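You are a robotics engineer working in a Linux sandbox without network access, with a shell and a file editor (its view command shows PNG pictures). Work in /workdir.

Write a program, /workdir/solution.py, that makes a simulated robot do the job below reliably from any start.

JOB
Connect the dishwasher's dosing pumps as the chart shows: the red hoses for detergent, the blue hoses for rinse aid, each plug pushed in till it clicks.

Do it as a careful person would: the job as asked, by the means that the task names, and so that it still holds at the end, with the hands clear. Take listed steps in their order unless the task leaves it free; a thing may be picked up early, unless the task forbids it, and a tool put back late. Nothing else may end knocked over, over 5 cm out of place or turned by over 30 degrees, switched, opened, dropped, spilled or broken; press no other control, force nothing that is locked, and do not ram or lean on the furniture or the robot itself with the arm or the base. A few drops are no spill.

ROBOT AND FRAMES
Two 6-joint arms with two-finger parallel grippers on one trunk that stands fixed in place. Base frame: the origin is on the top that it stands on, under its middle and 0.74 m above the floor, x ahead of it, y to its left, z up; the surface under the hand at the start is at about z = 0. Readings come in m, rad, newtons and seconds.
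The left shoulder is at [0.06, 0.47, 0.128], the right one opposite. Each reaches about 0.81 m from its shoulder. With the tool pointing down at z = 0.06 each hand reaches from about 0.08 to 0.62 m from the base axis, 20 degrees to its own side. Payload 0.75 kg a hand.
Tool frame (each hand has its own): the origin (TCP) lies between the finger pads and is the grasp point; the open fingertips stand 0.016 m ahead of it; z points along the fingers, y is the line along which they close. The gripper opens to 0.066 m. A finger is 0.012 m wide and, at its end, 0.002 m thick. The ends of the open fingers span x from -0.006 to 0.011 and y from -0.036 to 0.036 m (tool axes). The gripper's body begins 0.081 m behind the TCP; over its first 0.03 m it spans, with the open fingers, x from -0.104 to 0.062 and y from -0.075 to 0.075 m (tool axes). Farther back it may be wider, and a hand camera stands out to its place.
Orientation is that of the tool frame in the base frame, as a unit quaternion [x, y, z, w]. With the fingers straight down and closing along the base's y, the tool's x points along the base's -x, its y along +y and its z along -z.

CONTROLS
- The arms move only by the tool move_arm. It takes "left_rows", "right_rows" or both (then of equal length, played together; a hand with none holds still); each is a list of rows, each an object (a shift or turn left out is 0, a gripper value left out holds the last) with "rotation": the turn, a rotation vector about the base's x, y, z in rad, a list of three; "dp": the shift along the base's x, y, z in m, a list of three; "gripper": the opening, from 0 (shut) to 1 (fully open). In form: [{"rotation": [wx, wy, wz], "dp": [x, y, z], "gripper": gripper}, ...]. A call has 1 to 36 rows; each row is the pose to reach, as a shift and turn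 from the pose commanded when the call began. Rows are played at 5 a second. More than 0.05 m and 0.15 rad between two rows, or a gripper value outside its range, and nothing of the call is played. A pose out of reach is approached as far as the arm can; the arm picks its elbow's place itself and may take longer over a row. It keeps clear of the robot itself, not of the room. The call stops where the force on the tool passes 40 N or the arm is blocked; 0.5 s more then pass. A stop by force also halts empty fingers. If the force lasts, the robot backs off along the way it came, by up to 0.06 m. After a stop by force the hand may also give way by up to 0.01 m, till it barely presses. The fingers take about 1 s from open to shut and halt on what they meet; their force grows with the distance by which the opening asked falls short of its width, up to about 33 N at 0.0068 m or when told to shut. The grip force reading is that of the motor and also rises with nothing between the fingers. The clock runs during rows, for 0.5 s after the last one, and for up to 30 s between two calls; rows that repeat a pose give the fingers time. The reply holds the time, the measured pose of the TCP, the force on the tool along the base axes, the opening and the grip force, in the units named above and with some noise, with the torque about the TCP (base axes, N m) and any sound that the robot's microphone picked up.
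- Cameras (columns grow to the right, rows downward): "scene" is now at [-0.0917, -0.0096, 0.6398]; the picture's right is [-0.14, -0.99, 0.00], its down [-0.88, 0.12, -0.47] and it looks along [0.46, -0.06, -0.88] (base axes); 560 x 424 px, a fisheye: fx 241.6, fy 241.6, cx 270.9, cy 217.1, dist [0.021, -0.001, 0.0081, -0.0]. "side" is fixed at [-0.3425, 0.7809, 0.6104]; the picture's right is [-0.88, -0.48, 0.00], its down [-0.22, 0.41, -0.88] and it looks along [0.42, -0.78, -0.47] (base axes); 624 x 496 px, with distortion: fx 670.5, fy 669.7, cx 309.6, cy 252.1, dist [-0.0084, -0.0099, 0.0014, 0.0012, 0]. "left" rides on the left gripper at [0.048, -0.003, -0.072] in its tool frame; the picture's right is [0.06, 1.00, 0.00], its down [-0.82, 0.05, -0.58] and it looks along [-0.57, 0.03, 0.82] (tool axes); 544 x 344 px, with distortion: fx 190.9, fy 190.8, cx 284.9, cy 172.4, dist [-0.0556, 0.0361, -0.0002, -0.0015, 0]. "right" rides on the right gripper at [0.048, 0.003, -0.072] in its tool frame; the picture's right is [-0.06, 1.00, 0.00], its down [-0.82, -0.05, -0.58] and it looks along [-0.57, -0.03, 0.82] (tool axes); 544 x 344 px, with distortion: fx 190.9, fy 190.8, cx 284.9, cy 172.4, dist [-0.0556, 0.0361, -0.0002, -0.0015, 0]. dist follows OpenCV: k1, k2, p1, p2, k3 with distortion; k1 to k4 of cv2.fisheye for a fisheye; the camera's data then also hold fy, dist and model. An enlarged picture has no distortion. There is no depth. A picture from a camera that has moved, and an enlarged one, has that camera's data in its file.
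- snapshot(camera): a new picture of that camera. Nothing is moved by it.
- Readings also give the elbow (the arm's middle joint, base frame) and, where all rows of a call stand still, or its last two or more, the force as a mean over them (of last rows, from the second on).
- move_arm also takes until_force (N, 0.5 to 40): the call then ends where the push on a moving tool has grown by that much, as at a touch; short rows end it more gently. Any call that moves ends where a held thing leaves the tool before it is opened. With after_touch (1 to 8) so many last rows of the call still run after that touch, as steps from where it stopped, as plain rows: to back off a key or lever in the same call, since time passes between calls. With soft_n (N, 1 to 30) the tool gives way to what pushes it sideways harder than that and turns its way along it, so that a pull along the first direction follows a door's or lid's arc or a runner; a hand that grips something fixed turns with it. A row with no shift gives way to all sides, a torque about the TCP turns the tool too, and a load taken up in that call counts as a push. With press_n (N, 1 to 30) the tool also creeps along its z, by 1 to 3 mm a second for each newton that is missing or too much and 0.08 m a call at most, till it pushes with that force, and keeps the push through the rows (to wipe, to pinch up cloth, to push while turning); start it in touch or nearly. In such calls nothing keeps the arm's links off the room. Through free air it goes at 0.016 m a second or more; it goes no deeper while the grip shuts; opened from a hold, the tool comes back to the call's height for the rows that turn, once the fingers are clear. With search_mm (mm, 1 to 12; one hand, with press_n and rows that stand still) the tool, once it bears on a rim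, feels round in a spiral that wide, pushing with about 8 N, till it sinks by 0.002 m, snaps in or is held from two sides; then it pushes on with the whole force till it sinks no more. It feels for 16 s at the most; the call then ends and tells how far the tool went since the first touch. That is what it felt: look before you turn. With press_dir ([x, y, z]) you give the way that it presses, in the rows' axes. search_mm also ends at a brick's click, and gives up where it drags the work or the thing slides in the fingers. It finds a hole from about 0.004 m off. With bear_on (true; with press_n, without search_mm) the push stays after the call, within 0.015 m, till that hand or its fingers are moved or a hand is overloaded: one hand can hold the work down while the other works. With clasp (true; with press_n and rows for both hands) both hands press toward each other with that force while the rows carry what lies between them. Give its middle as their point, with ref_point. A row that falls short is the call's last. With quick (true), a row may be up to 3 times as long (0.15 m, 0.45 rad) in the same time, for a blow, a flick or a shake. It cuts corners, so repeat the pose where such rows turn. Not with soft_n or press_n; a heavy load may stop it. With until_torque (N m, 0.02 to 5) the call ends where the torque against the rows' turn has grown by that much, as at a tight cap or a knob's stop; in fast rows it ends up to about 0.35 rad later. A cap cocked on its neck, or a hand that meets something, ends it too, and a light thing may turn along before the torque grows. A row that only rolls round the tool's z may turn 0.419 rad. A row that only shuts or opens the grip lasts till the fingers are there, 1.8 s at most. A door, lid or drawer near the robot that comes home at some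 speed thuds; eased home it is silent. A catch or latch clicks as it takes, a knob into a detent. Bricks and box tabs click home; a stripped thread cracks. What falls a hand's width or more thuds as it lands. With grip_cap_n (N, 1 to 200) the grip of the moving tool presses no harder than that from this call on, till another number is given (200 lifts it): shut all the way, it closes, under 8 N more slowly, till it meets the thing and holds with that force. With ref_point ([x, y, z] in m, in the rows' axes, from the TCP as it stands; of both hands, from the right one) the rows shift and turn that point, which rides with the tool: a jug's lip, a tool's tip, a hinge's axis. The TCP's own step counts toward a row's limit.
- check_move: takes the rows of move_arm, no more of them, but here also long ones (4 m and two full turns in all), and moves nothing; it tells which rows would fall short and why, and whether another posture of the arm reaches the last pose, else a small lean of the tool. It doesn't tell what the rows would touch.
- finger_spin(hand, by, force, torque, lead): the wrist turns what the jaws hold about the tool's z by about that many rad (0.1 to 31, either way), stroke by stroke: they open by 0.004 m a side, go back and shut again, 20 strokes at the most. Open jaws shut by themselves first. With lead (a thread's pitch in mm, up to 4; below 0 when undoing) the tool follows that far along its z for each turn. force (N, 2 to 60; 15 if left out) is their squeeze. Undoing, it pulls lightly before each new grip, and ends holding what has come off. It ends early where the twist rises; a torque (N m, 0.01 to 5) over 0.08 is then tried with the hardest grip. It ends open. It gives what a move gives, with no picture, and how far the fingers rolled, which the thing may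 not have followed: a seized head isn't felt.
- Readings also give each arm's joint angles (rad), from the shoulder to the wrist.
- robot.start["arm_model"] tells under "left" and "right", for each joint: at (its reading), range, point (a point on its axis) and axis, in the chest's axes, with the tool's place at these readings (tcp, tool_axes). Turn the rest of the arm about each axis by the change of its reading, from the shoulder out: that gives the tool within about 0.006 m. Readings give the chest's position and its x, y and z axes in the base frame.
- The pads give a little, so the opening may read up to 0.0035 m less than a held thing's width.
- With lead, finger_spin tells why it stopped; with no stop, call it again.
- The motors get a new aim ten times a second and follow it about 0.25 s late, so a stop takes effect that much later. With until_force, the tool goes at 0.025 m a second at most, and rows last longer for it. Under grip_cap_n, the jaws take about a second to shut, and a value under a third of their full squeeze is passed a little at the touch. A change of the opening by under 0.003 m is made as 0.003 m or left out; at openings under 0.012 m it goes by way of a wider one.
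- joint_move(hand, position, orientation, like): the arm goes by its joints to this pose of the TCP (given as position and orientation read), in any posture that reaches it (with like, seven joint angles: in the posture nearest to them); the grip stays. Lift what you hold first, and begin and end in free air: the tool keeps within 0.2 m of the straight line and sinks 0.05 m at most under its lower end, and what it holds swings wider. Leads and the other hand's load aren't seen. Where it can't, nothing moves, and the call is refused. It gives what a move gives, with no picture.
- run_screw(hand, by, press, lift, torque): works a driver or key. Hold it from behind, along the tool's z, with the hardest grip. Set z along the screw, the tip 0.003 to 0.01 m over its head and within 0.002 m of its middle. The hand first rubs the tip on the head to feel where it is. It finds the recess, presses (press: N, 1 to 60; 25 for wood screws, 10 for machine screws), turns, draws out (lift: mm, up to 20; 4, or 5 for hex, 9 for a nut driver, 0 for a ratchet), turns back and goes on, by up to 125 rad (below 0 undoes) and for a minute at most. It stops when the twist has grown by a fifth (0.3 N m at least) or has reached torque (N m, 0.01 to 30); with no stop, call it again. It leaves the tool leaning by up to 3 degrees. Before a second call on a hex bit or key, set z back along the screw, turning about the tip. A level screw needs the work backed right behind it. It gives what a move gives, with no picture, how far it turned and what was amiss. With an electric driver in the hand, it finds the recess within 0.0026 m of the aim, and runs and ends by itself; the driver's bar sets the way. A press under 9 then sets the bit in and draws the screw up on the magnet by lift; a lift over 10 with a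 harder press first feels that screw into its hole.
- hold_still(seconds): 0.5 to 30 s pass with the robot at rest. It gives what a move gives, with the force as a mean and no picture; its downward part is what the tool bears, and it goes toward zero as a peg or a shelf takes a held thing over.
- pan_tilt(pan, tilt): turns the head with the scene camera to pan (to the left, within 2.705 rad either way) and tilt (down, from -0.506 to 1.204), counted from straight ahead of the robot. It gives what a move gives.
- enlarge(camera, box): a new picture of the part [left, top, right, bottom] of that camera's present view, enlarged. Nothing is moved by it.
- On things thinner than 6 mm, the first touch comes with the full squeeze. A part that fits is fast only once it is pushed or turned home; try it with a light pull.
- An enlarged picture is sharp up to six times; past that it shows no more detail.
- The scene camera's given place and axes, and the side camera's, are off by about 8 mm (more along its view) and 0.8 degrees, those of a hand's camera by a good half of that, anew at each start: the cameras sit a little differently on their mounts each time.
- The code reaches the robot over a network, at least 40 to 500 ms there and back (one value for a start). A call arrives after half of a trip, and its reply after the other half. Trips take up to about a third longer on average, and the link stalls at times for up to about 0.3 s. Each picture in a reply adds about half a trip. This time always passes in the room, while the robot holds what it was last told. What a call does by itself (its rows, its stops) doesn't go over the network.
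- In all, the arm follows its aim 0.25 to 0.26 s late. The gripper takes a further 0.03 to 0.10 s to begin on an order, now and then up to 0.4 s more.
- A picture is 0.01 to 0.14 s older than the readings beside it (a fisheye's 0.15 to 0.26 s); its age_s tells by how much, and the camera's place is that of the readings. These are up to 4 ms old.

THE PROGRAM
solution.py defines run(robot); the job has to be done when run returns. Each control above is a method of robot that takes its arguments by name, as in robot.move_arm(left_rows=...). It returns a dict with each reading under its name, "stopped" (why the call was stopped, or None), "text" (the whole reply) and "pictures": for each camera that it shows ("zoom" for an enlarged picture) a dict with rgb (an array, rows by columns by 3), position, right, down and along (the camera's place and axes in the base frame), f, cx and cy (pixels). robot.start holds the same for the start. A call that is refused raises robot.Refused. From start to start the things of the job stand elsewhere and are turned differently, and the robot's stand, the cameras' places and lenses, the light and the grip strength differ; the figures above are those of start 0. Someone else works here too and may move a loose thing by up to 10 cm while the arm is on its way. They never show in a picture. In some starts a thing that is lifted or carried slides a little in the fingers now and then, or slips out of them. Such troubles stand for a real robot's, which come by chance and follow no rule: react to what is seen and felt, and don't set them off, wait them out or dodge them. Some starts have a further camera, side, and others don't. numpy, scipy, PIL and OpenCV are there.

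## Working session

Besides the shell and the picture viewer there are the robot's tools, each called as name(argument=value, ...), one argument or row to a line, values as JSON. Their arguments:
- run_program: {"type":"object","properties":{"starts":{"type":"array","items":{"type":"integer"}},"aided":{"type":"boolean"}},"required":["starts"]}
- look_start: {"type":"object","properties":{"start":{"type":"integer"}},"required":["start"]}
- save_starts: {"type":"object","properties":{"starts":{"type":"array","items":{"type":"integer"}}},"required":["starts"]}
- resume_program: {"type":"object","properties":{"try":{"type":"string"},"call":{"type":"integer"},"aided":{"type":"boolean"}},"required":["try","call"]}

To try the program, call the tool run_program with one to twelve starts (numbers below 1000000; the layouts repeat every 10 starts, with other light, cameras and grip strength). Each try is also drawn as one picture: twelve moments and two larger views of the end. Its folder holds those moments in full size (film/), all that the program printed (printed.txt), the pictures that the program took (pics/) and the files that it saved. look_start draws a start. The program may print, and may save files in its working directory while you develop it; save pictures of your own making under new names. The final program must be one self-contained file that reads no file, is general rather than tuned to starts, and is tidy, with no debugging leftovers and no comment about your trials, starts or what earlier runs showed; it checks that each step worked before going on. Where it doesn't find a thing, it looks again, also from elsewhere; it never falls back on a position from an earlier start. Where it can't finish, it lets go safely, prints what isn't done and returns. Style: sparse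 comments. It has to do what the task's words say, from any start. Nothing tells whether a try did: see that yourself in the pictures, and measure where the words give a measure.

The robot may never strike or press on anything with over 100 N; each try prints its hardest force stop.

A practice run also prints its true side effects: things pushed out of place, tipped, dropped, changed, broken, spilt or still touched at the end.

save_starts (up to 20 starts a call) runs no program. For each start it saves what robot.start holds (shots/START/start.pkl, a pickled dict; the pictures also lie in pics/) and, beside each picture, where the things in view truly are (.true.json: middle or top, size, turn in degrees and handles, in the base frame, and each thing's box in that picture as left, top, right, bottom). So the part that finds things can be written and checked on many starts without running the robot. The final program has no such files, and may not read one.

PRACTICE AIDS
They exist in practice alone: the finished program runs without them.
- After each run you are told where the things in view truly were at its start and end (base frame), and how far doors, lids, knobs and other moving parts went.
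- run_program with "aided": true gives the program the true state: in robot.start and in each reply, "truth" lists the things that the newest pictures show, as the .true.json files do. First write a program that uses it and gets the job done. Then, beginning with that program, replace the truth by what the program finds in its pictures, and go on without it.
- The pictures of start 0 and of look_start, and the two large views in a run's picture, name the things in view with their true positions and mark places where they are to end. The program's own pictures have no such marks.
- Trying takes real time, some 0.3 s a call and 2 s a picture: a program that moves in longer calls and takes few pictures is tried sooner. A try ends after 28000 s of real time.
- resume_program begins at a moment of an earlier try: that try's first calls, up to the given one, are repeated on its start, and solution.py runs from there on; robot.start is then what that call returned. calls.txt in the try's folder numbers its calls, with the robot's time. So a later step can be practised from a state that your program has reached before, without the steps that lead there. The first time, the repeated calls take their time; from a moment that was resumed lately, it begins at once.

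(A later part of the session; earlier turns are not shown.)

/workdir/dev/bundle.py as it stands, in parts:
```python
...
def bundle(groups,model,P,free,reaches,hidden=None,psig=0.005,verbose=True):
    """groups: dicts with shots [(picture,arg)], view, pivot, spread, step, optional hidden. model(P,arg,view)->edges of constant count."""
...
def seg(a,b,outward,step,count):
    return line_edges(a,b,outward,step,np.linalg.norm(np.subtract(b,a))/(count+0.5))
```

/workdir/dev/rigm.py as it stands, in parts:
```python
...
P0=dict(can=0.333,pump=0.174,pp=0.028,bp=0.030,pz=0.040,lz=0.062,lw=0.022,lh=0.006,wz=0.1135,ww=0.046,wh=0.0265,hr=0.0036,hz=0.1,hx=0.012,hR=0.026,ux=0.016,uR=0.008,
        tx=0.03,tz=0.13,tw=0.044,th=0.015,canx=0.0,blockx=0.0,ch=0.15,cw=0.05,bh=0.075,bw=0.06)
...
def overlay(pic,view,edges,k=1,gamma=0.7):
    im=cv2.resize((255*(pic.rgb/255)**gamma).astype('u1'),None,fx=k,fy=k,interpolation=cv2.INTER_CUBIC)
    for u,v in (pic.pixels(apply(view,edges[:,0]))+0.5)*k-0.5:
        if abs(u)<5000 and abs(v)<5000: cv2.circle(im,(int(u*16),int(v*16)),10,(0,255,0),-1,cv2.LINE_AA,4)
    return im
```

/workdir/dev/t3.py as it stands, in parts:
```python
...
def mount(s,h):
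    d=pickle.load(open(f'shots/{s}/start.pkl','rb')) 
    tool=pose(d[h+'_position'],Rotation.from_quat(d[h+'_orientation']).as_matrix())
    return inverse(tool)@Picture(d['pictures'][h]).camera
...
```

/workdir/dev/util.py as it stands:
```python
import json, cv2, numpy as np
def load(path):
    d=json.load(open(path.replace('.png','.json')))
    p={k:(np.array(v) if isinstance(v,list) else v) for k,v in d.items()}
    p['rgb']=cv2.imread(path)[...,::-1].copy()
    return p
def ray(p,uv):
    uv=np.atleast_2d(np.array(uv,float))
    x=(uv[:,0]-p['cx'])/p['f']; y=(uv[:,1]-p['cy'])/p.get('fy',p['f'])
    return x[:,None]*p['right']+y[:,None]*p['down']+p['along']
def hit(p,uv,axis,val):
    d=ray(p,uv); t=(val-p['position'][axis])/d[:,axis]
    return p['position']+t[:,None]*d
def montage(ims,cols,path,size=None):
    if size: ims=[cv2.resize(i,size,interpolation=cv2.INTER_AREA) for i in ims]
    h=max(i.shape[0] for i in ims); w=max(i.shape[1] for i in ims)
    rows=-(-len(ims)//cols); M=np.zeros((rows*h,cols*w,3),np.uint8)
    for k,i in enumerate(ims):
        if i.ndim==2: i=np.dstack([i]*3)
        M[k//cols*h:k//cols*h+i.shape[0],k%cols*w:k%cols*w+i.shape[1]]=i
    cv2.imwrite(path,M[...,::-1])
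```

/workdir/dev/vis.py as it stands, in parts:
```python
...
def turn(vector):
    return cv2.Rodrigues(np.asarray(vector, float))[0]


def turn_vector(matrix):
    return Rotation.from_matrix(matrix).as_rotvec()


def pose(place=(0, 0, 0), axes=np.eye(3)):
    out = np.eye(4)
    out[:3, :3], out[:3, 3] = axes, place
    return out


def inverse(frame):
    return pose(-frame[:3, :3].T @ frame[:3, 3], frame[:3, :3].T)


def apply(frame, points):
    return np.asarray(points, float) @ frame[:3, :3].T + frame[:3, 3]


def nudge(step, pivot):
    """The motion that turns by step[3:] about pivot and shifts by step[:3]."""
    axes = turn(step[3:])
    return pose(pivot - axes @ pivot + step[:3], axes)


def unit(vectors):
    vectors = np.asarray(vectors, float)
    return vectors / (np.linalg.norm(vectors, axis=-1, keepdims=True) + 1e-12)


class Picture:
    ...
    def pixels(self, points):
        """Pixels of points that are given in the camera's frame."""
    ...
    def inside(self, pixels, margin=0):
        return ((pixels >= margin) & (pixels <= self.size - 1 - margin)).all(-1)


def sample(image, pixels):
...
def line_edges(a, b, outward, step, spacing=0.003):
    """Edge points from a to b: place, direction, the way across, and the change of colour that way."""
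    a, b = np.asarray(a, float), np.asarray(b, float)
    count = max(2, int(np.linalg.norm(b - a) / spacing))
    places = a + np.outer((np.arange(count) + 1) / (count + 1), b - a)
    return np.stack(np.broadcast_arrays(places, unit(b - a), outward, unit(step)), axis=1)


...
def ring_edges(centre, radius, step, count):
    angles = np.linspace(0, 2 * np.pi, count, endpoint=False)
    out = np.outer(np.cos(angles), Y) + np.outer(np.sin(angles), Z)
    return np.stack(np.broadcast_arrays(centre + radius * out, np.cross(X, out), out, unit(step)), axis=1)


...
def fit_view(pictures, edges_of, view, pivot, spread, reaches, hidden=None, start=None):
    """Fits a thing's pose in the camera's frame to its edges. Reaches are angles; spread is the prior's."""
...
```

View /workdir/pics/a.png

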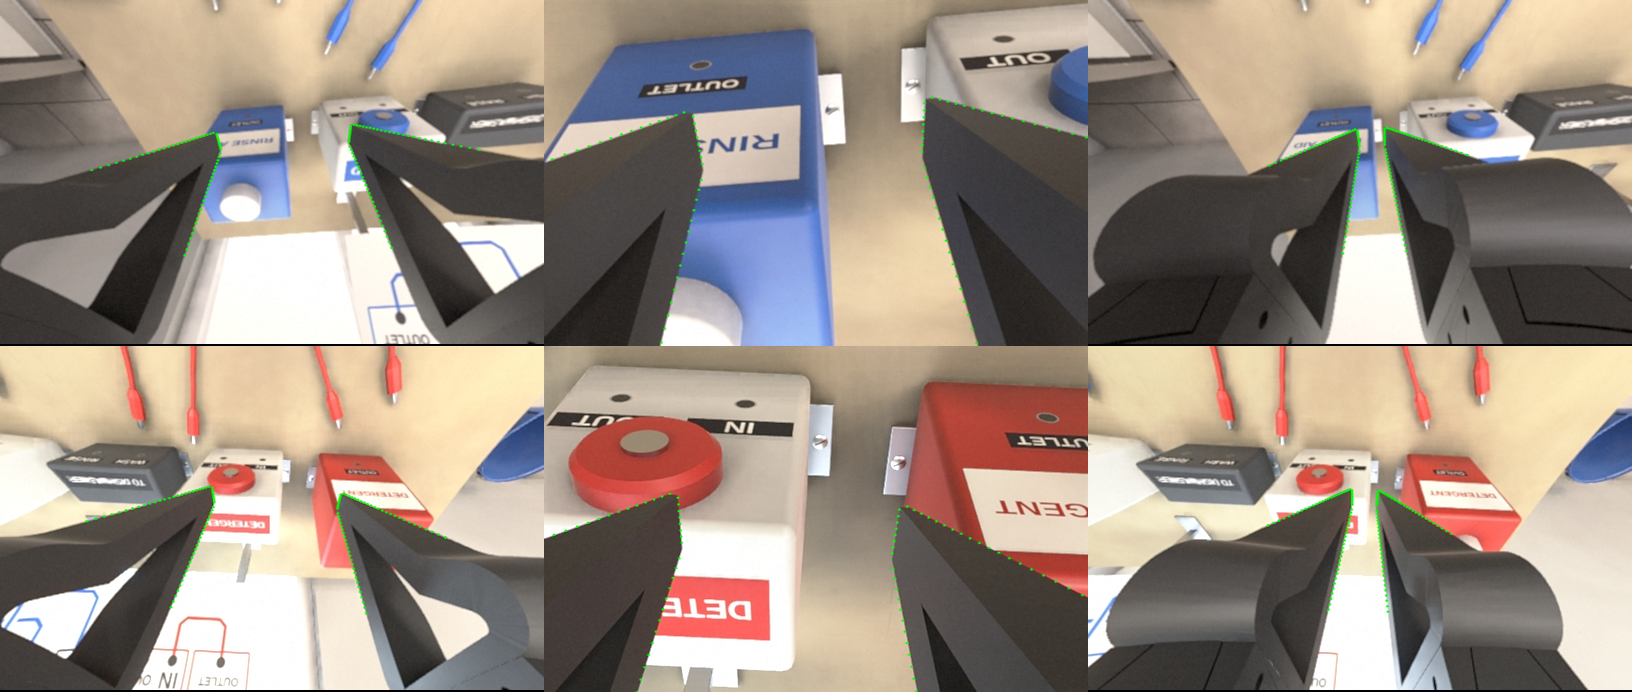

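```bash
cd /workdir; cat >> dev/vis.py <<'EOF'


def search_view(picture, edges, view, pivot, steps, blur, hidden=None):
    """Of many steps away from view, the one that lays the edges best on the picture's."""
    logs = np.log(cv2.GaussianBlur(picture.rgb, (0, 0), blur) + 20)
    at = picture.pixels(apply(view, edges[:, 0]))
    keep = picture.inside(at, -40) & (apply(view, edges[:, 0])[:, 2] > 0.02)
    edges, at = edges[keep], at[keep]
    along, out = (picture.pixels(apply(view, edges[:, 0] + 1e-4 * edges[:, i])) - at for i in (1, 2))
    normal = unit(along)[:, ::-1] * [1, -1]
    normal *= blur * np.sign((normal * out).sum(1))[:, None]
    grid = np.dstack(np.meshgrid(*map(np.arange, picture.size)))
    free = np.float32(picture.inside(grid, 2) & (True if hidden is None else ~hidden(picture, grid)))
    scores = []
    for some in np.array_split(steps, len(steps) // 500 + 1):
        turned = Rotation.from_rotvec(some[:, 3:]).as_matrix()
        places = (edges[:, 0] - pivot) @ turned.transpose(0, 2, 1) + pivot + some[:, None, :3]
        at = picture.pixels(apply(view, places))
        contrast = ((sample(logs, at + normal) - sample(logs, at - normal)) * edges[:, 3]).sum(-1)
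        scores.append((np.clip(contrast, -0.4, 0.4) * sample(free, at)).sum(1))
    return steps[np.concatenate(scores).argmax()]


def step_grid(*ranges):
    """All steps that lie within (limit, spacing) on each of the six axes."""
    axes = [np.arange(-round(r[0] / r[1]), round(r[0] / r[1]) + 1) * r[1] if r else [0.0] for r in ranges]
    return np.stack(np.meshgrid(*axes), -1).reshape(-1, 6)


RED, BLUE, WHITE, DARK, GREY, TABLE = (np.log(np.array(c) + 20.0) for c in (
    (170, 25, 22), (25, 60, 150), (200, 195, 185), (22, 22, 22), (105, 105, 105), (140, 118, 85)))


def finger_corners(width, side):
    """A finger's outline as its camera sees it: inner edge, the tip's two corners, outer edge."""
    corners = np.array([[-19.5, 4.8, -35], [-1.3, -0.5, 14.3], [8.7, -0.2, 15.4], [17.4, 21, -30]]) / 1000
    return (corners + width / 2 * Y) * [1, side, 1]


def finger_edges(width):
    edges = []
    for side in (1, -1):
        a, b, c, d = finger_corners(width, side)
        edges += [line_edges(p, q, out, GREY - DARK, 0.0015)
                  for p, q, out in ((a, b, -side * Y), (b, c, -side * Y), (c, d, X + Z))]
    return np.concatenate(edges)


def behind_fingers(tool_view, width, margin=0.006):
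    """A test for the pixels that the fingers cover."""
    def hidden(picture, pixels):
        mask = np.zeros(picture.size[::-1], np.uint8)
        for side in (1, -1):
            a, b, c, d = finger_corners(width, side)
            corners = np.array([a + 0.6 * (a - b), b, c, d, d + [0.001, side * 0.1, 0], a + 0.6 * (a - b) + side * 0.1 * Y])
            outline = np.concatenate([np.linspace(p, q, 8) for p, q in zip(corners, np.roll(corners, -1, 0))])
            outline = np.round(picture.pixels(apply(tool_view, outline))).astype(np.int32)
            cv2.fillPoly(mask, [outline], 1)
            cv2.polylines(mask, [outline], True, 1, max(1, int(2 * margin * picture.focal[0])))
        return sample(mask, pixels) > 0
    return hidden
EOF
cat > dev/t5.py <<'EOF'
import sys,pickle,time; sys.path.insert(0,'dev')
from util import montage
from rigm import *
from bundle import *
from t3 import mount
np.set_printoptions(precision=1,suppress=True,linewidth=160)
def rmodel(P,top,view=None):
    E=[]
    def rect(c,u,v,step,nu,nv):
        c=np.array(c,float)
        return np.concatenate([seg(c+a-b,c+a+b,unit(a),step,n) for a,b,n in ((u,v,nv),(-u,v,nv),(v,u,nu),(-v,u,nu))])
    for s,c,k in ((1,RED,'r'),(-1,BLUE,'b')):
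        can=s*P['can']+P[k+'cy']; pump=s*P['pump']+P[k+'py']
        E.append(rect([P['canx'],can,P['wz']],P['ww']*Y,P['wh']*Z,c-WHITE,24,14))
        for y,f,x,u in ((can,c,P['canx'],'c'),(pump+P['pp'],WHITE,0,'p'),(pump-P['pp'],WHITE,0,'p'),(s*P['bp'],GREY,P['blockx'],'b')):
            E.append(rect([x,y,P['lz']+P[u+'lz']],(P['lw']+P[u+'lw'])*Y,P['lh']*Z,f-DARK,14,4))
            E.append(ring_edges(np.array([x-P['rx'],y,P['pz']]),P['hr']+P[u+'hr'],GREY-DARK,24))
        E.append(ring_edges(np.array([-P['ux'],pump,P['hz']]),P['uR'],c-GREY,16))
        if top: E.append(rect([P['tx'],pump,P['tz']],P['tw']*Y,P['th']*X,WHITE-c,24,8))
    return np.concatenate(E)
def outline():
    E=[]
    for y,w,h,c in ((0,0.06,0.075,DARK),(0.174,0.055,0.13,WHITE),(-0.174,0.055,0.13,WHITE),(0.333,0.05,0.15,RED),(-0.333,0.05,0.15,BLUE)):
        E.append(line_edges([0,y-w,0.001],[0,y+w,0.001],-Z,TABLE-c,0.005))
        if c is not WHITE:
            for s in (1,-1): E.append(line_edges([0.002,y+s*w,0],[0.002,y+s*w,h],s*Y,TABLE-c,0.005))
    return np.concatenate(E)
P1=dict(P0,rcy=0,bcy=0,rpy=0,bpy=0,clz=0,plz=0,blz=0,clw=0,plw=0,blw=0,chr=0,phr=0,bhr=0,rx=0,lh=0.0064,lw=0.0224,hz=0.102,ux=0.02)
if __name__=='__main__':
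  groups=[]; mounts={}
  for s in (0,13,17,8,26,35):
    am,log=pickle.load(open(f'runs/009_start{s}/log.pkl','rb'))
    ps=[Picture(p) for p in log[0][2]]; v=inverse(ps[0].camera)@pose([0.3,0,0]); t0=time.time()
    st=search_view(ps[0],np.concatenate([rmodel(P1,1)[::3],outline()]),v,np.zeros(3),step_grid((0.08,0.005),(0.08,0.005),0,0,0,(0.1,0.025)),1.5)
    v=v@nudge(st,np.zeros(3)); print(s,st*1000,time.time()-t0)
    G=dict(name=(s,'scene'),shots=[(p,1) for p in ps[1:4]],view=v,pivot=np.zeros(3),spread=[0.02]*3+[0.02]*3,step=np.zeros(6),cam=ps[0].camera)
    bundle([G],rmodel,P1,[],[0.02,0.02,0.01,0.01,0.005,0.005,0.003],verbose=False); groups.append(G)
    rig=ps[0].camera@G['view']@nudge(G['step'],G['pivot']); print('  rig',rig[:3,3]*1000,np.degrees(turn_vector(rig[:3,:3])),G['score'])
    rig=pose(rig[:3,3]*[1,1,0],turn(turn_vector(rig[:3,:3])*Z))
    for h,sg in (('left',1),('right',-1)):
        ls=[l for l in log if l[0]==h+'finger']; ps=[Picture(p) for p in ls[0][2]]
        m=mount(0,h); m[:3,3]=[0.0476,-0.003*sg,-0.071]; E=finger_edges(0.0661)
        st=search_view(ps[0],E,inverse(m),m[:3,3],step_grid(*[(0.012,0.002)]*3,0,0,0),2)
        tv,w,st,sd,_=fit_view(ps,lambda v:E,inverse(m),m[:3,3],[0.004]*3+[0.006]*3,[0.03,0.015,0.006],start=st)
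        print('  ',h,st[:3]*1000,np.degrees(st[3:]),w.mean().round(2)); hid=behind_fingers(tv,0.0661); mounts[s,h]=(m,tv)
        for t,r,ps in log:
            if t not in (h+'port',h+'pick'): continue
            ps=[Picture(p) for p in ps]; v=inverse(ps[0].camera@m.T.T@np.eye(4)) if 0 else tv@inverse(ps[0].camera@inverse(m))@rig
            piv=apply(inverse(v)@tv,[0,0,0]); far=abs(piv[0])+0.08
            st=search_view(ps[0],np.concatenate([rmodel(P1,0),outline()]),v,piv,step_grid((0.012,0.006),(0.21*far,0.015*far),(0.18*far,0.015*far),0,0,0),2,hid)
            groups.append(dict(name=(s,t),shots=[(p,0) for p in ps],view=v,pivot=piv,spread=[0.012]*3+[0.04]*3,step=st,hidden=hid,cam=ps[0].camera,tv=tv,m=m,rig=rig))
  bundle(groups,rmodel,P1,[],[0.02,0.02,0.01,0.01],verbose=False)
  free=[k for k in P1 if k not in 'pump rcy rpy bcy bpy pz clz clw chr hx hR ch cw bh bw'.split()]
  P=bundle(groups,rmodel,P1,free,[0.02]*3+[0.01]*4+[0.005]*4+[0.003]*3)
  pickle.dump((P,mounts,[{k:v for k,v in G.items() if k not in('shots','hidden')} for G in groups]),open('dev/rigfit.pkl','wb'))
  montage([overlay(G['shots'][1][0],G['view']@nudge(G['step'],G['pivot']),rmodel(P,0))[::-1,::-1] for G in groups[15:30] if 'tv' in G][:12],3,'pics/a.png')
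EOF
time python3 dev/t5.py
```

```text
0 [10. 25.  0.  0.  0.  0.] 0.8122920989990234
  rig [299.3  22.3   7.5] [-0.7  2.3 -0.1] (np.float64(238.75291022505576), 1008)
   left [3.9 2.9 3.1] [ 0.2 -0.1 -0. ] 0.79
   right [-5.9 -0.3  3.4] [ 0.2 -0.2 -0.3] 0.83
13 [10. 30.  0.  0.  0.  0.] 0.773693323135376
  rig [305.5  30.    3. ] [-0.7  1.1 -0.5] (np.float64(174.61335571623198), 1027)
   left [ 3.5 -0.7  0.8] [0.1 0.1 0.7] 0.85
   right [ 3.9 -0.7  1.4] [-0.3 -0.1 -0.2] 0.79
17 [10. 20.  0.  0.  0.  0.] 0.795360803604126
  rig [298.8  17.    9.3] [-1.4  2.5 -0.9] (np.float64(221.89179937660404), 990)
   left [-4.2 -4.6  1.2] [-0.1 -0.3  0. ] 0.83
   right [-1.2 -1.5  5. ] [ 0.1  0.  -0.1] 0.84
8 [  5.  30.   0.   0.   0. -25.] 0.7395775318145752
  rig [299.9  26.2   2. ] [ 0.2  0.6 -0.7] (np.float64(447.0276992687472), 1021)
   left [ 2.3 -1.3 -6.1] [-0.5  0.2  0.4] 0.79
   right [1.6 3.5 1.3] [-0.1 -0.5 -0.2] 0.79
26 [-45.  15.   0.   0.   0.   0.] 0.8144145011901855
  rig [247.3  13.6   9.5] [-0.2  0.7 -0.5] (np.float64(175.8821924795016), 965)
   left [-0.7 -1.   4. ] [-0.3 -0.1 -0.1] 0.74
   right [-0.8 -0.1 -1.8] [-0.4 -0.5  0.1] 0.82
35 [-10.  15.   0.   0.   0. -25.] 0.716132402420044
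  rig [295.3  14.7  -7.9] [-1.6 -0.7 -2.5] (np.float64(88.19486231291346), 998)
   left [ 1.4 -0.  -1. ] [-0.4  0.   0.3] 0.81
   right [ 3.9  1.1 -0.2] [-0.1  0.  -0.2] 0.76
0.02 17081 0.548
0.02 20107 0.427
0.02 21414 0.368
0.01 19717 0.448
0.01 20268 0.416
0.01 20441 0.404
0.01 20511 0.4
0.005 19529 0.452
0.005 19884 0.429
0.005 19981 0.423
0.005 20010 0.421
0.003 19688 0.438
0.003 19724 0.435
0.003 19739 0.434
{'can': (333.81, 0.07), 'pp': (27.33, 0.02), 'bp': (30.35, 0.06), 'lz': (62.29, 0.04), 'lw': (22.09, 0.03), 'lh': (6.46, 0.01), 'wz': (112.69, 0.05), 'ww': (44.57, 0.04), 'wh': (25.31, 0.03), 'hr': (3.48, 0.02), 'hz': (101.64, 0.06), 'ux': (12.93, 0.08), 'uR': (8.14, 0.02), 'tx': (35.55, 0.15), 'tz': (133.41, 0.19), 'tw': (45.45, 0.05), 'th': (15.08, 0.04), 'canx': (-0.09, 0.05), 'blockx': (-0.02, 0.07), 'plz': (0.0, 0.04), 'blz': (1.42, 0.11), 'plw': (0.04, 0.04), 'blw': (0.19, 0.07), 'phr': (0.54, 0.02), 'bhr': (-0.31, 0.06), 'rx': (-0.06, 0.05)}
real	3m40.142s
user	3m35.505s
sys	0m3.419s
```

View /workdir/pics/a.png

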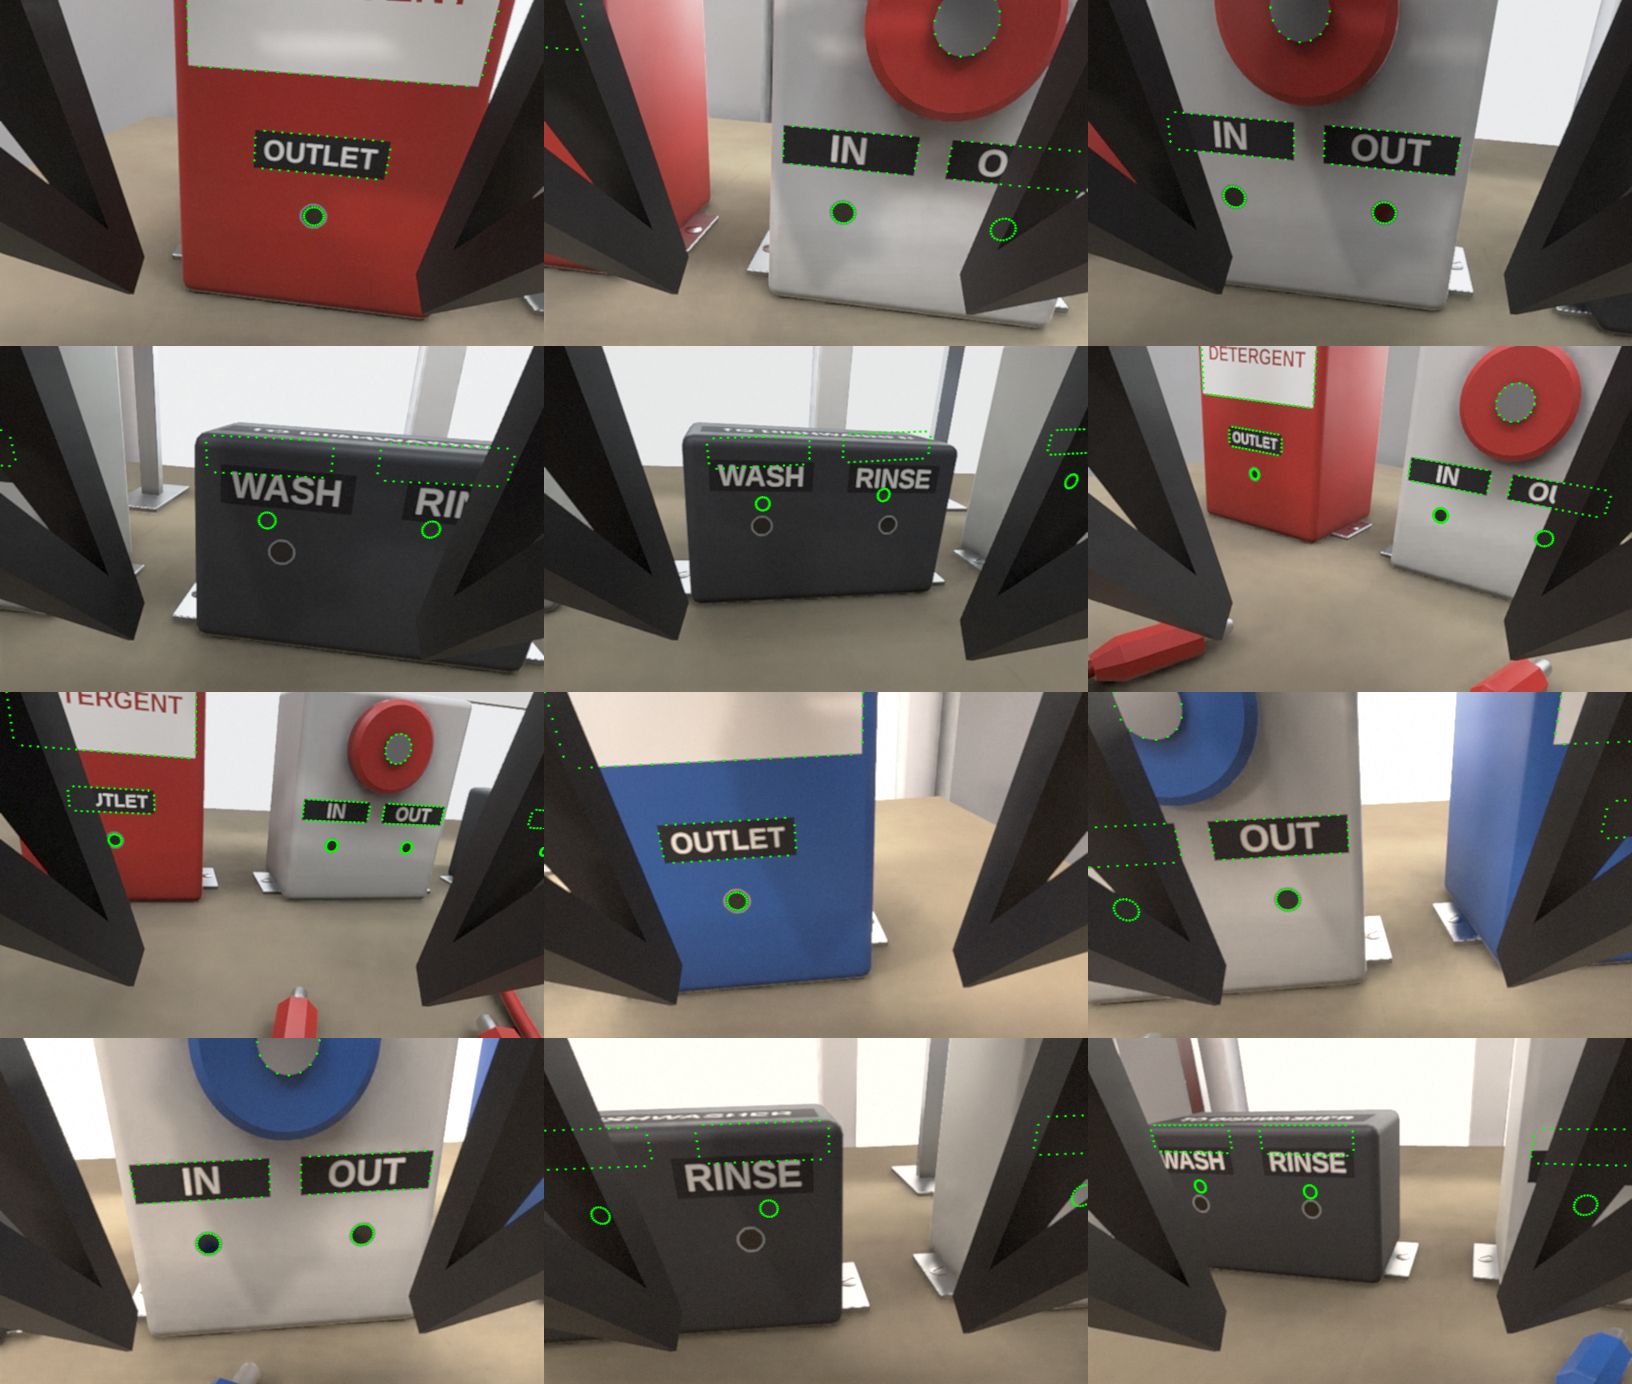

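```bash
cd /workdir; python3 -c "
import sys,pickle; sys.path.insert(0,'dev')
from vis import *
np.set_printoptions(precision=1,suppress=True,linewidth=160)
P,mounts,groups=pickle.load(open('dev/rigfit.pkl','rb'))
for G in groups:
    if 'tv' not in G:
        rig=G['cam']@G['view']@nudge(G['step'],G['pivot']); print(G['name'],rig[:3,3]*1000,np.degrees(turn_vector(rig[:3,:3])),np.round(G['score'])); continue
    if G['name'][0] in (26,): continue
    read=G['cam']@inverse(G['m'])
    if abs(read[1,3]-0.015)<0.08: continue
    true=G['rig']@inverse(G['view']@nudge(G['step'],G['pivot']))@G['tv']
    print('  ',G['name'][1],(read[:3,3]*1000).round(),(true[:3,3]-read[:3,3])*1000,np.degrees(turn_vector(true[:3,:3]@read[:3,:3].T)),round(G['score'][0]/G['score'][1],2))
" | head -48
```

```text
(0, 'scene') [304.4  23.3   0.6] [ 0.6 -0.4  0.2] [ 898. 1020.]
   leftport [241. 362.  57.] [ 1.5  8.8 -0.7] [0.6 0.4 0.7] 0.76
   leftport [241. 228.  55.] [2.2 7.9 0.5] [ 0.5 -0.4  0.5] 0.77
   leftport [243. 172.  54.] [2.1 7.  1.1] [ 0.6 -0.2  0.7] 0.84
   leftpick [150. 203.  61.] [0.8 7.7 1.4] [ 0.7 -0.1  0.4] 0.75
   leftpick [130. 302.  62.] [2.5 9.4 0.5] [ 0.5 -0.1  0.5] 0.76
   rightport [ 240. -325.   58.] [-5.3 -5.6 -2.8] [ 1.8  1.5 -1.9] 0.76
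   rightport [ 239. -192.   59.] [-4.4 -5.4 -3. ] [ 1.3  1.7 -2.1] 0.89
   rightport [ 238. -137.   58.] [-4.  -4.9 -3.2] [ 1.2  1.6 -2. ] 0.86
   rightpick [ 148. -201.   66.] [-7.2 -5.8 -3.2] [ 0.6  1.9 -1.9] 0.78
   rightpick [ 127. -302.   67.] [-7.8 -7.4 -4.3] [ 0.2  2.  -1.9] 0.77
(13, 'scene') [310.9  27.3 -12.8] [0.3 0.2 0.8] [ 884. 1034.]
   leftport [239. 361.  57.] [12.8 11.   2. ] [-1.2 -1.7  3. ] 0.8
   leftport [241. 227.  55.] [10.3  7.5  1.9] [-1.7 -2.2  3. ] 0.85
   leftport [242. 172.  55.] [9.5 7.1 2. ] [-1.8 -2.1  3. ] 0.85
   leftpick [149. 201.  61.] [10.7  8.1  1.6] [-2.  -3.2  3. ] 0.77
   leftpick [129. 303.  63.] [11.3  9.7  1.7] [-2.5 -1.3  3. ] 0.79
   rightport [ 239. -327.   60.] [ 5.3 -0.8 -1.7] [ 0.3  0.7 -2.5] 0.83
   rightport [ 240. -193.   58.] [ 7.6 -0.3 -1.1] [ 0.1  0.1 -2.5] 0.93
   rightport [ 240. -136.   57.] [ 8.3  0.7 -0.9] [ 0.1  0.2 -2.5] 0.88
   rightpick [ 147. -200.   66.] [ 7.3 -0.2 -0.1] [-0.2  0.  -2.3] 0.79
   rightpick [ 126. -301.   66.] [ 6.9  2.7 -1.5] [-0.4  0.5 -3.5] 0.57
(17, 'scene') [303.8  17.6   3.5] [-0.3 -0.5 -0.6] [ 885. 1003.]
   leftport [243. 361.  54.] [-1.9 -5.9 -0.3] [-0.4 -1.  -1.7] 0.74
   leftport [242. 227.  55.] [-5.7 -6.  -0.8] [-0.5 -0.3 -2.8] 0.81
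   leftport [242. 172.  54.] [-6.9 -7.  -0.9] [-0.4 -0.7 -2.5] 0.87
   leftpick [150. 202.  61.] [-7.5 -4.8 -2.3] [-0.6  0.1 -2.7] 0.79
   leftpick [130. 303.  62.] [-7.3 -2.2 -1.6] [-0.5 -0.1 -2.8] 0.76
   rightport [ 240. -326.   59.] [-2.3 -8.8 -0.7] [-1.1 -1.4  0.8] 0.81
   rightport [ 241. -191.   59.] [-0.2 -7.   0.9] [-0.9 -1.3  1.2] 0.89
   rightport [ 241. -135.   58.] [ 0.5 -6.4  1.3] [-0.9 -1.3  1. ] 0.87
   rightpick [ 147. -201.   66.] [ 0.2 -5.3  2.2] [-0.7 -1.1  1. ] 0.82
   rightpick [ 128. -303.   65.] [-1.1 -6.2  0.3] [-0.4 -1.5  1. ] 0.82
(8, 'scene') [301.2  26.1   0.9] [ 0.1 -0.1 -0.7] [ 895. 1022.]
   leftport [241. 357.  55.] [-2.4 13.9 -2.6] [-1.   0.9  0.2] 0.73
   leftport [240. 224.  55.] [-3.9 14.7 -3.7] [-0.3  1.2  0.4] 0.84
   leftport [241. 170.  55.] [-4.1 14.7 -4.2] [-0.3  1.1 -0.1] 0.82
   leftpick [148. 200.  61.] [-5.9 16.9 -6.3] [ 0.2  0.9 -0. ] 0.74
   leftpick [129. 300.  62.] [-4.3 18.9 -3.5] [ 0.6  1.4 -0. ] 0.74
   rightport [ 240. -326.   60.] [1.6 5.7 2.5] [-1.3 -2.5  0.6] 0.82
   rightport [ 240. -193.   60.] [ 6.8 10.4  6.4] [0.2 2.4 3.2] 0.46
   rightport [ 242. -139.   60.] [1.9 9.4 3.1] [-0.8 -2.6  0.6] 0.87
   rightpick [ 150. -202.   65.] [ 1.9 10.6  3.9] [-0.3 -2.9  0.7] 0.82
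   rightpick [ 130. -302.   65.] [ 0.4 10.4  3.8] [ 0.3 -2.6  0.5] 0.8
(26, 'scene') [245.5  13.7   5.9] [-0.9  0.1 -0.1] [830. 968.]
(35, 'scene') [303.3  16.7 -31. ] [-0.2  0.7 -0.8] [ 885. 1035.]
   leftport [238. 360.  57.] [10.1  7.3 -4.3] [-1.3  1.   1.1] 0.82
   leftport [239. 226.  56.] [ 6.5  8.8 -3.3] [-0.7  1.   0.9] 0.85
```

```bash
cd /workdir; cat > dev/t6.py <<'EOF'
import sys,pickle,json; sys.path.insert(0,'dev')
from util import montage,load
from rigm import overlay
from bundle import *
np.set_printoptions(precision=1,suppress=True,linewidth=160)
P,mounts,groups=pickle.load(open('dev/rigfit.pkl','rb'))
Q0=dict(x0=-0.024,x1=-0.014,x2=0.007,x3=0.012,r0=0.0055,r=0.008,r3=0.0055)
ang=(np.arange(8)+0.5)*np.pi/4
def verts(Q): return np.concatenate([np.c_[np.full(8,Q[x]),Q[r]*np.cos(ang),Q[r]*np.sin(ang)] for x,r in (('x0','r0'),('x1','r'),('x2','r'),('x3','r3'))])
def pmodel(Q,c,view):
    V0=verts(Q0); V=verts(Q); C=apply(view,V0); h=cv2.convexHull(np.float32(C[:,:2]/C[:,2:]*1000),returnPoints=False)[:,0]
    return np.concatenate([seg(V[a],V[b],unit(V[a]+V[b]+[0.012,0,0]),c.mean()-c,max(2,int(np.linalg.norm(V0[a]-V0[b])/0.0008))) for a,b in zip(h,np.roll(h,1))])
G2=[]
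for G in groups:
    if 'tv' not in G or G['score'][0]/G['score'][1]<0.72: continue
    s,t=G['name']
    if s==26: continue
    am,log=pickle.load(open(f'runs/009_start{s}/log.pkl','rb'))
    ps=[[Picture(p) for p in l[2]] for l in log if l[0]==t]; ps=min(ps,key=lambda p:abs(p[0].camera-G['cam']).sum())
    v=G['view']@nudge(G['step'],G['pivot'])@pose([-0.3,-0.02,0])
    hid=behind_fingers(G['tv'],0.0661)
    for th in json.load(open(f'shots/{s%10}/pics/000_scene.true.json'))['things']:
        if 'plug' not in th['name'] or th['centre'][2]>0.0075: continue
        pv=v@pose(th['centre'],turn(Z*np.radians(th['yaw']+90))); c=RED if 'red' in th['name'] else BLUE
        use=[p for p in ps if p.inside(p.pixels(apply(pv,verts(Q0))),3).all() and pv[2,3]>0.03]
        if not use or np.linalg.norm(pv[:3,3])>0.17: continue
        st=search_view(ps[0],pmodel(Q0,c,pv),pv,np.zeros(3),step_grid((0.012,0.002),(0.012,0.002),0,0,0,0),1.5,hid)
        G2.append(dict(name=(s,t,th['centre']),shots=[(p,c) for p in use],view=pv,pivot=np.zeros(3),spread=[0.006,0.006,0.0005,0.01,0.005,0.03],step=st,hidden=hid,truth=th,rigview=v))
print(len(G2))
m,tv=mounts[0,'left']
for f,w in (('005_start0/pics/009',0.0361),('005_start0/pics/015',0.0361),('005_start0/pics/020',0.0361)):
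    p=Picture(load(f'runs/{f}_zoom.png')); pv=tv@inverse(p.camera@inverse(m))@pose([0.199+0.003,0.17-0.004,0.0074],turn(Z*np.radians(-13.5)))
    st=search_view(p,pmodel(Q0,RED,pv),pv,np.zeros(3),step_grid((0.012,0.002),(0.012,0.001),(0.004,0.001),0,0,0),4)
    G2.append(dict(name=f,shots=[(p,RED)],view=pv,pivot=np.zeros(3),spread=[0.006,0.006,0.002,0.01,0.01,0.03],step=st,hidden=behind_fingers(tv,w)))
for f in ('005_start0/pics/024','005_start0/pics/027','005_start0/pics/035','006_start0/pics/045'):
    p=Picture(load(f'runs/{f}_zoom.png')); pv=tv@inverse(pose([-0.011,0,0.0115],turn(-Y*np.radians(30))@np.diag([-1,1,-1])))
    st=search_view(p,pmodel(Q0,RED,pv),pv,np.zeros(3),step_grid((0.008,0.001),(0.002,0.001),(0.004,0.001),0,0,0),4)
    G2.append(dict(name=f,shots=[(p,RED)],view=pv,pivot=np.zeros(3),spread=[0.006,0.002,0.004,0.02,0.02,0.02],step=st))
bundle(G2,pmodel,Q0,[],[0.03,0.03,0.02,0.02,0.01],verbose=False)
Q=bundle(G2,pmodel,Q0,[k for k in Q0 if k!='x0'],[0.02]*4+[0.01]*4+[0.005]*4,psig=0.002)
for G in G2[-7:]: print(G['name'],G['step'][:3]*1000,np.degrees(G['step'][3:]),G['sd'][:3]*1000,np.degrees(G['sd'][3:]),np.round(G['score']))
A=np.array([np.r_[G['truth']['centre'][:2],(inverse(G['rigview'])@G['view']@nudge(G['step'],G['pivot']))[:3,3]-G['truth']['centre'],G['name'][0],G['score'][0]/G['score'][1]] for G in G2[:-7]])
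for s in (0,13,17,8,35):
    a=A[(A[:,5]==s)&(A[:,6]>0.55)]; print(s,len(a),np.median(a[:,2:5],0)*1000,'y slope %',np.polyfit(a[:,1],a[:,3],1)[0]*100,'x~y',np.polyfit(a[:,1],a[:,2],1)[0]*100)
montage([overlay(G['shots'][-1][0],G['view']@nudge(G['step'],G['pivot']),pmodel(Q,RED,G['view']@nudge(G['step'],G['pivot'])))[::-1,::-1] for G in G2[-6:]],3,'pics/a.png')
EOF
time python3 dev/t6.py
```

```text
32
0.02 3585 0.485
0.02 3975 0.396
0.02 4166 0.333
0.02 4202 0.318
0.01 3998 0.374
0.01 4024 0.362
0.01 4025 0.361
0.01 4025 0.361
0.005 3933 0.385
0.005 3951 0.379
0.005 3954 0.378
0.005 3953 0.378
{'x1': (-16.19, 0.09), 'x2': (9.31, 0.12), 'x3': (10.32, 0.14), 'r0': (4.63, 0.05), 'r': (7.99, 0.02), 'r3': (7.49, 0.09)}
005_start0/pics/009 [-8.  -0.8 -0.3] [-0.1 -0.2 -0.1] [0.3 0.  0.3] [0.5 0.4 0.2] [108. 114.]
005_start0/pics/015 [-8.1 -0.1 -0.6] [-0.1 -0.4 -0.1] [0.2 0.  0.2] [0.5 0.3 0.1] [118. 136.]
005_start0/pics/020 [-8.2  0.1 -0.9] [-0.2 -0.3 -0.1] [0.2 0.  0.1] [0.5 0.3 0.1] [116. 136.]
005_start0/pics/024 [-4.2  0.1 -0.5] [-0.2 -0.  -0.2] [0.2 0.  0.2] [0.7 0.4 0.2] [101. 136.]
005_start0/pics/027 [-3.8  0.1 -0.7] [ 0.2 -0.2 -0.3] [0.3 0.  0.2] [0.7 0.4 0.2] [ 99. 136.]
005_start0/pics/035 [-3.7  0.1 -0.8] [-0.  -0.3 -0.3] [0.3 0.  0.2] [0.8 0.4 0.2] [ 90. 136.]
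006_start0/pics/045 [-4.1  0.1 -0.5] [ 0.1  0.1 -0.2] [0.3 0.  0.2] [0.8 0.5 0.2] [ 77. 115.]
0 4 [-1.1 -0.7  0.3] y slope % 1.412280401133628 x~y 0.055005158446202476
13 8 [-0.9 -0.1 -0.2] y slope % 1.2001786297702461 x~y 0.08210061848822255
17 6 [-0.7 -0.5 -0.2] y slope % 1.0743441455463965 x~y 0.24015891130133885
8 8 [-0.7  1.7  0.1] y slope % 1.0589729346421186 x~y 0.27153041944537293
35 5 [-0.4  2.   0.1] y slope % 1.1144171129430274 x~y 0.04392016797022741
real	0m6.492s
user	0m6.070s
sys	0m0.495s
```

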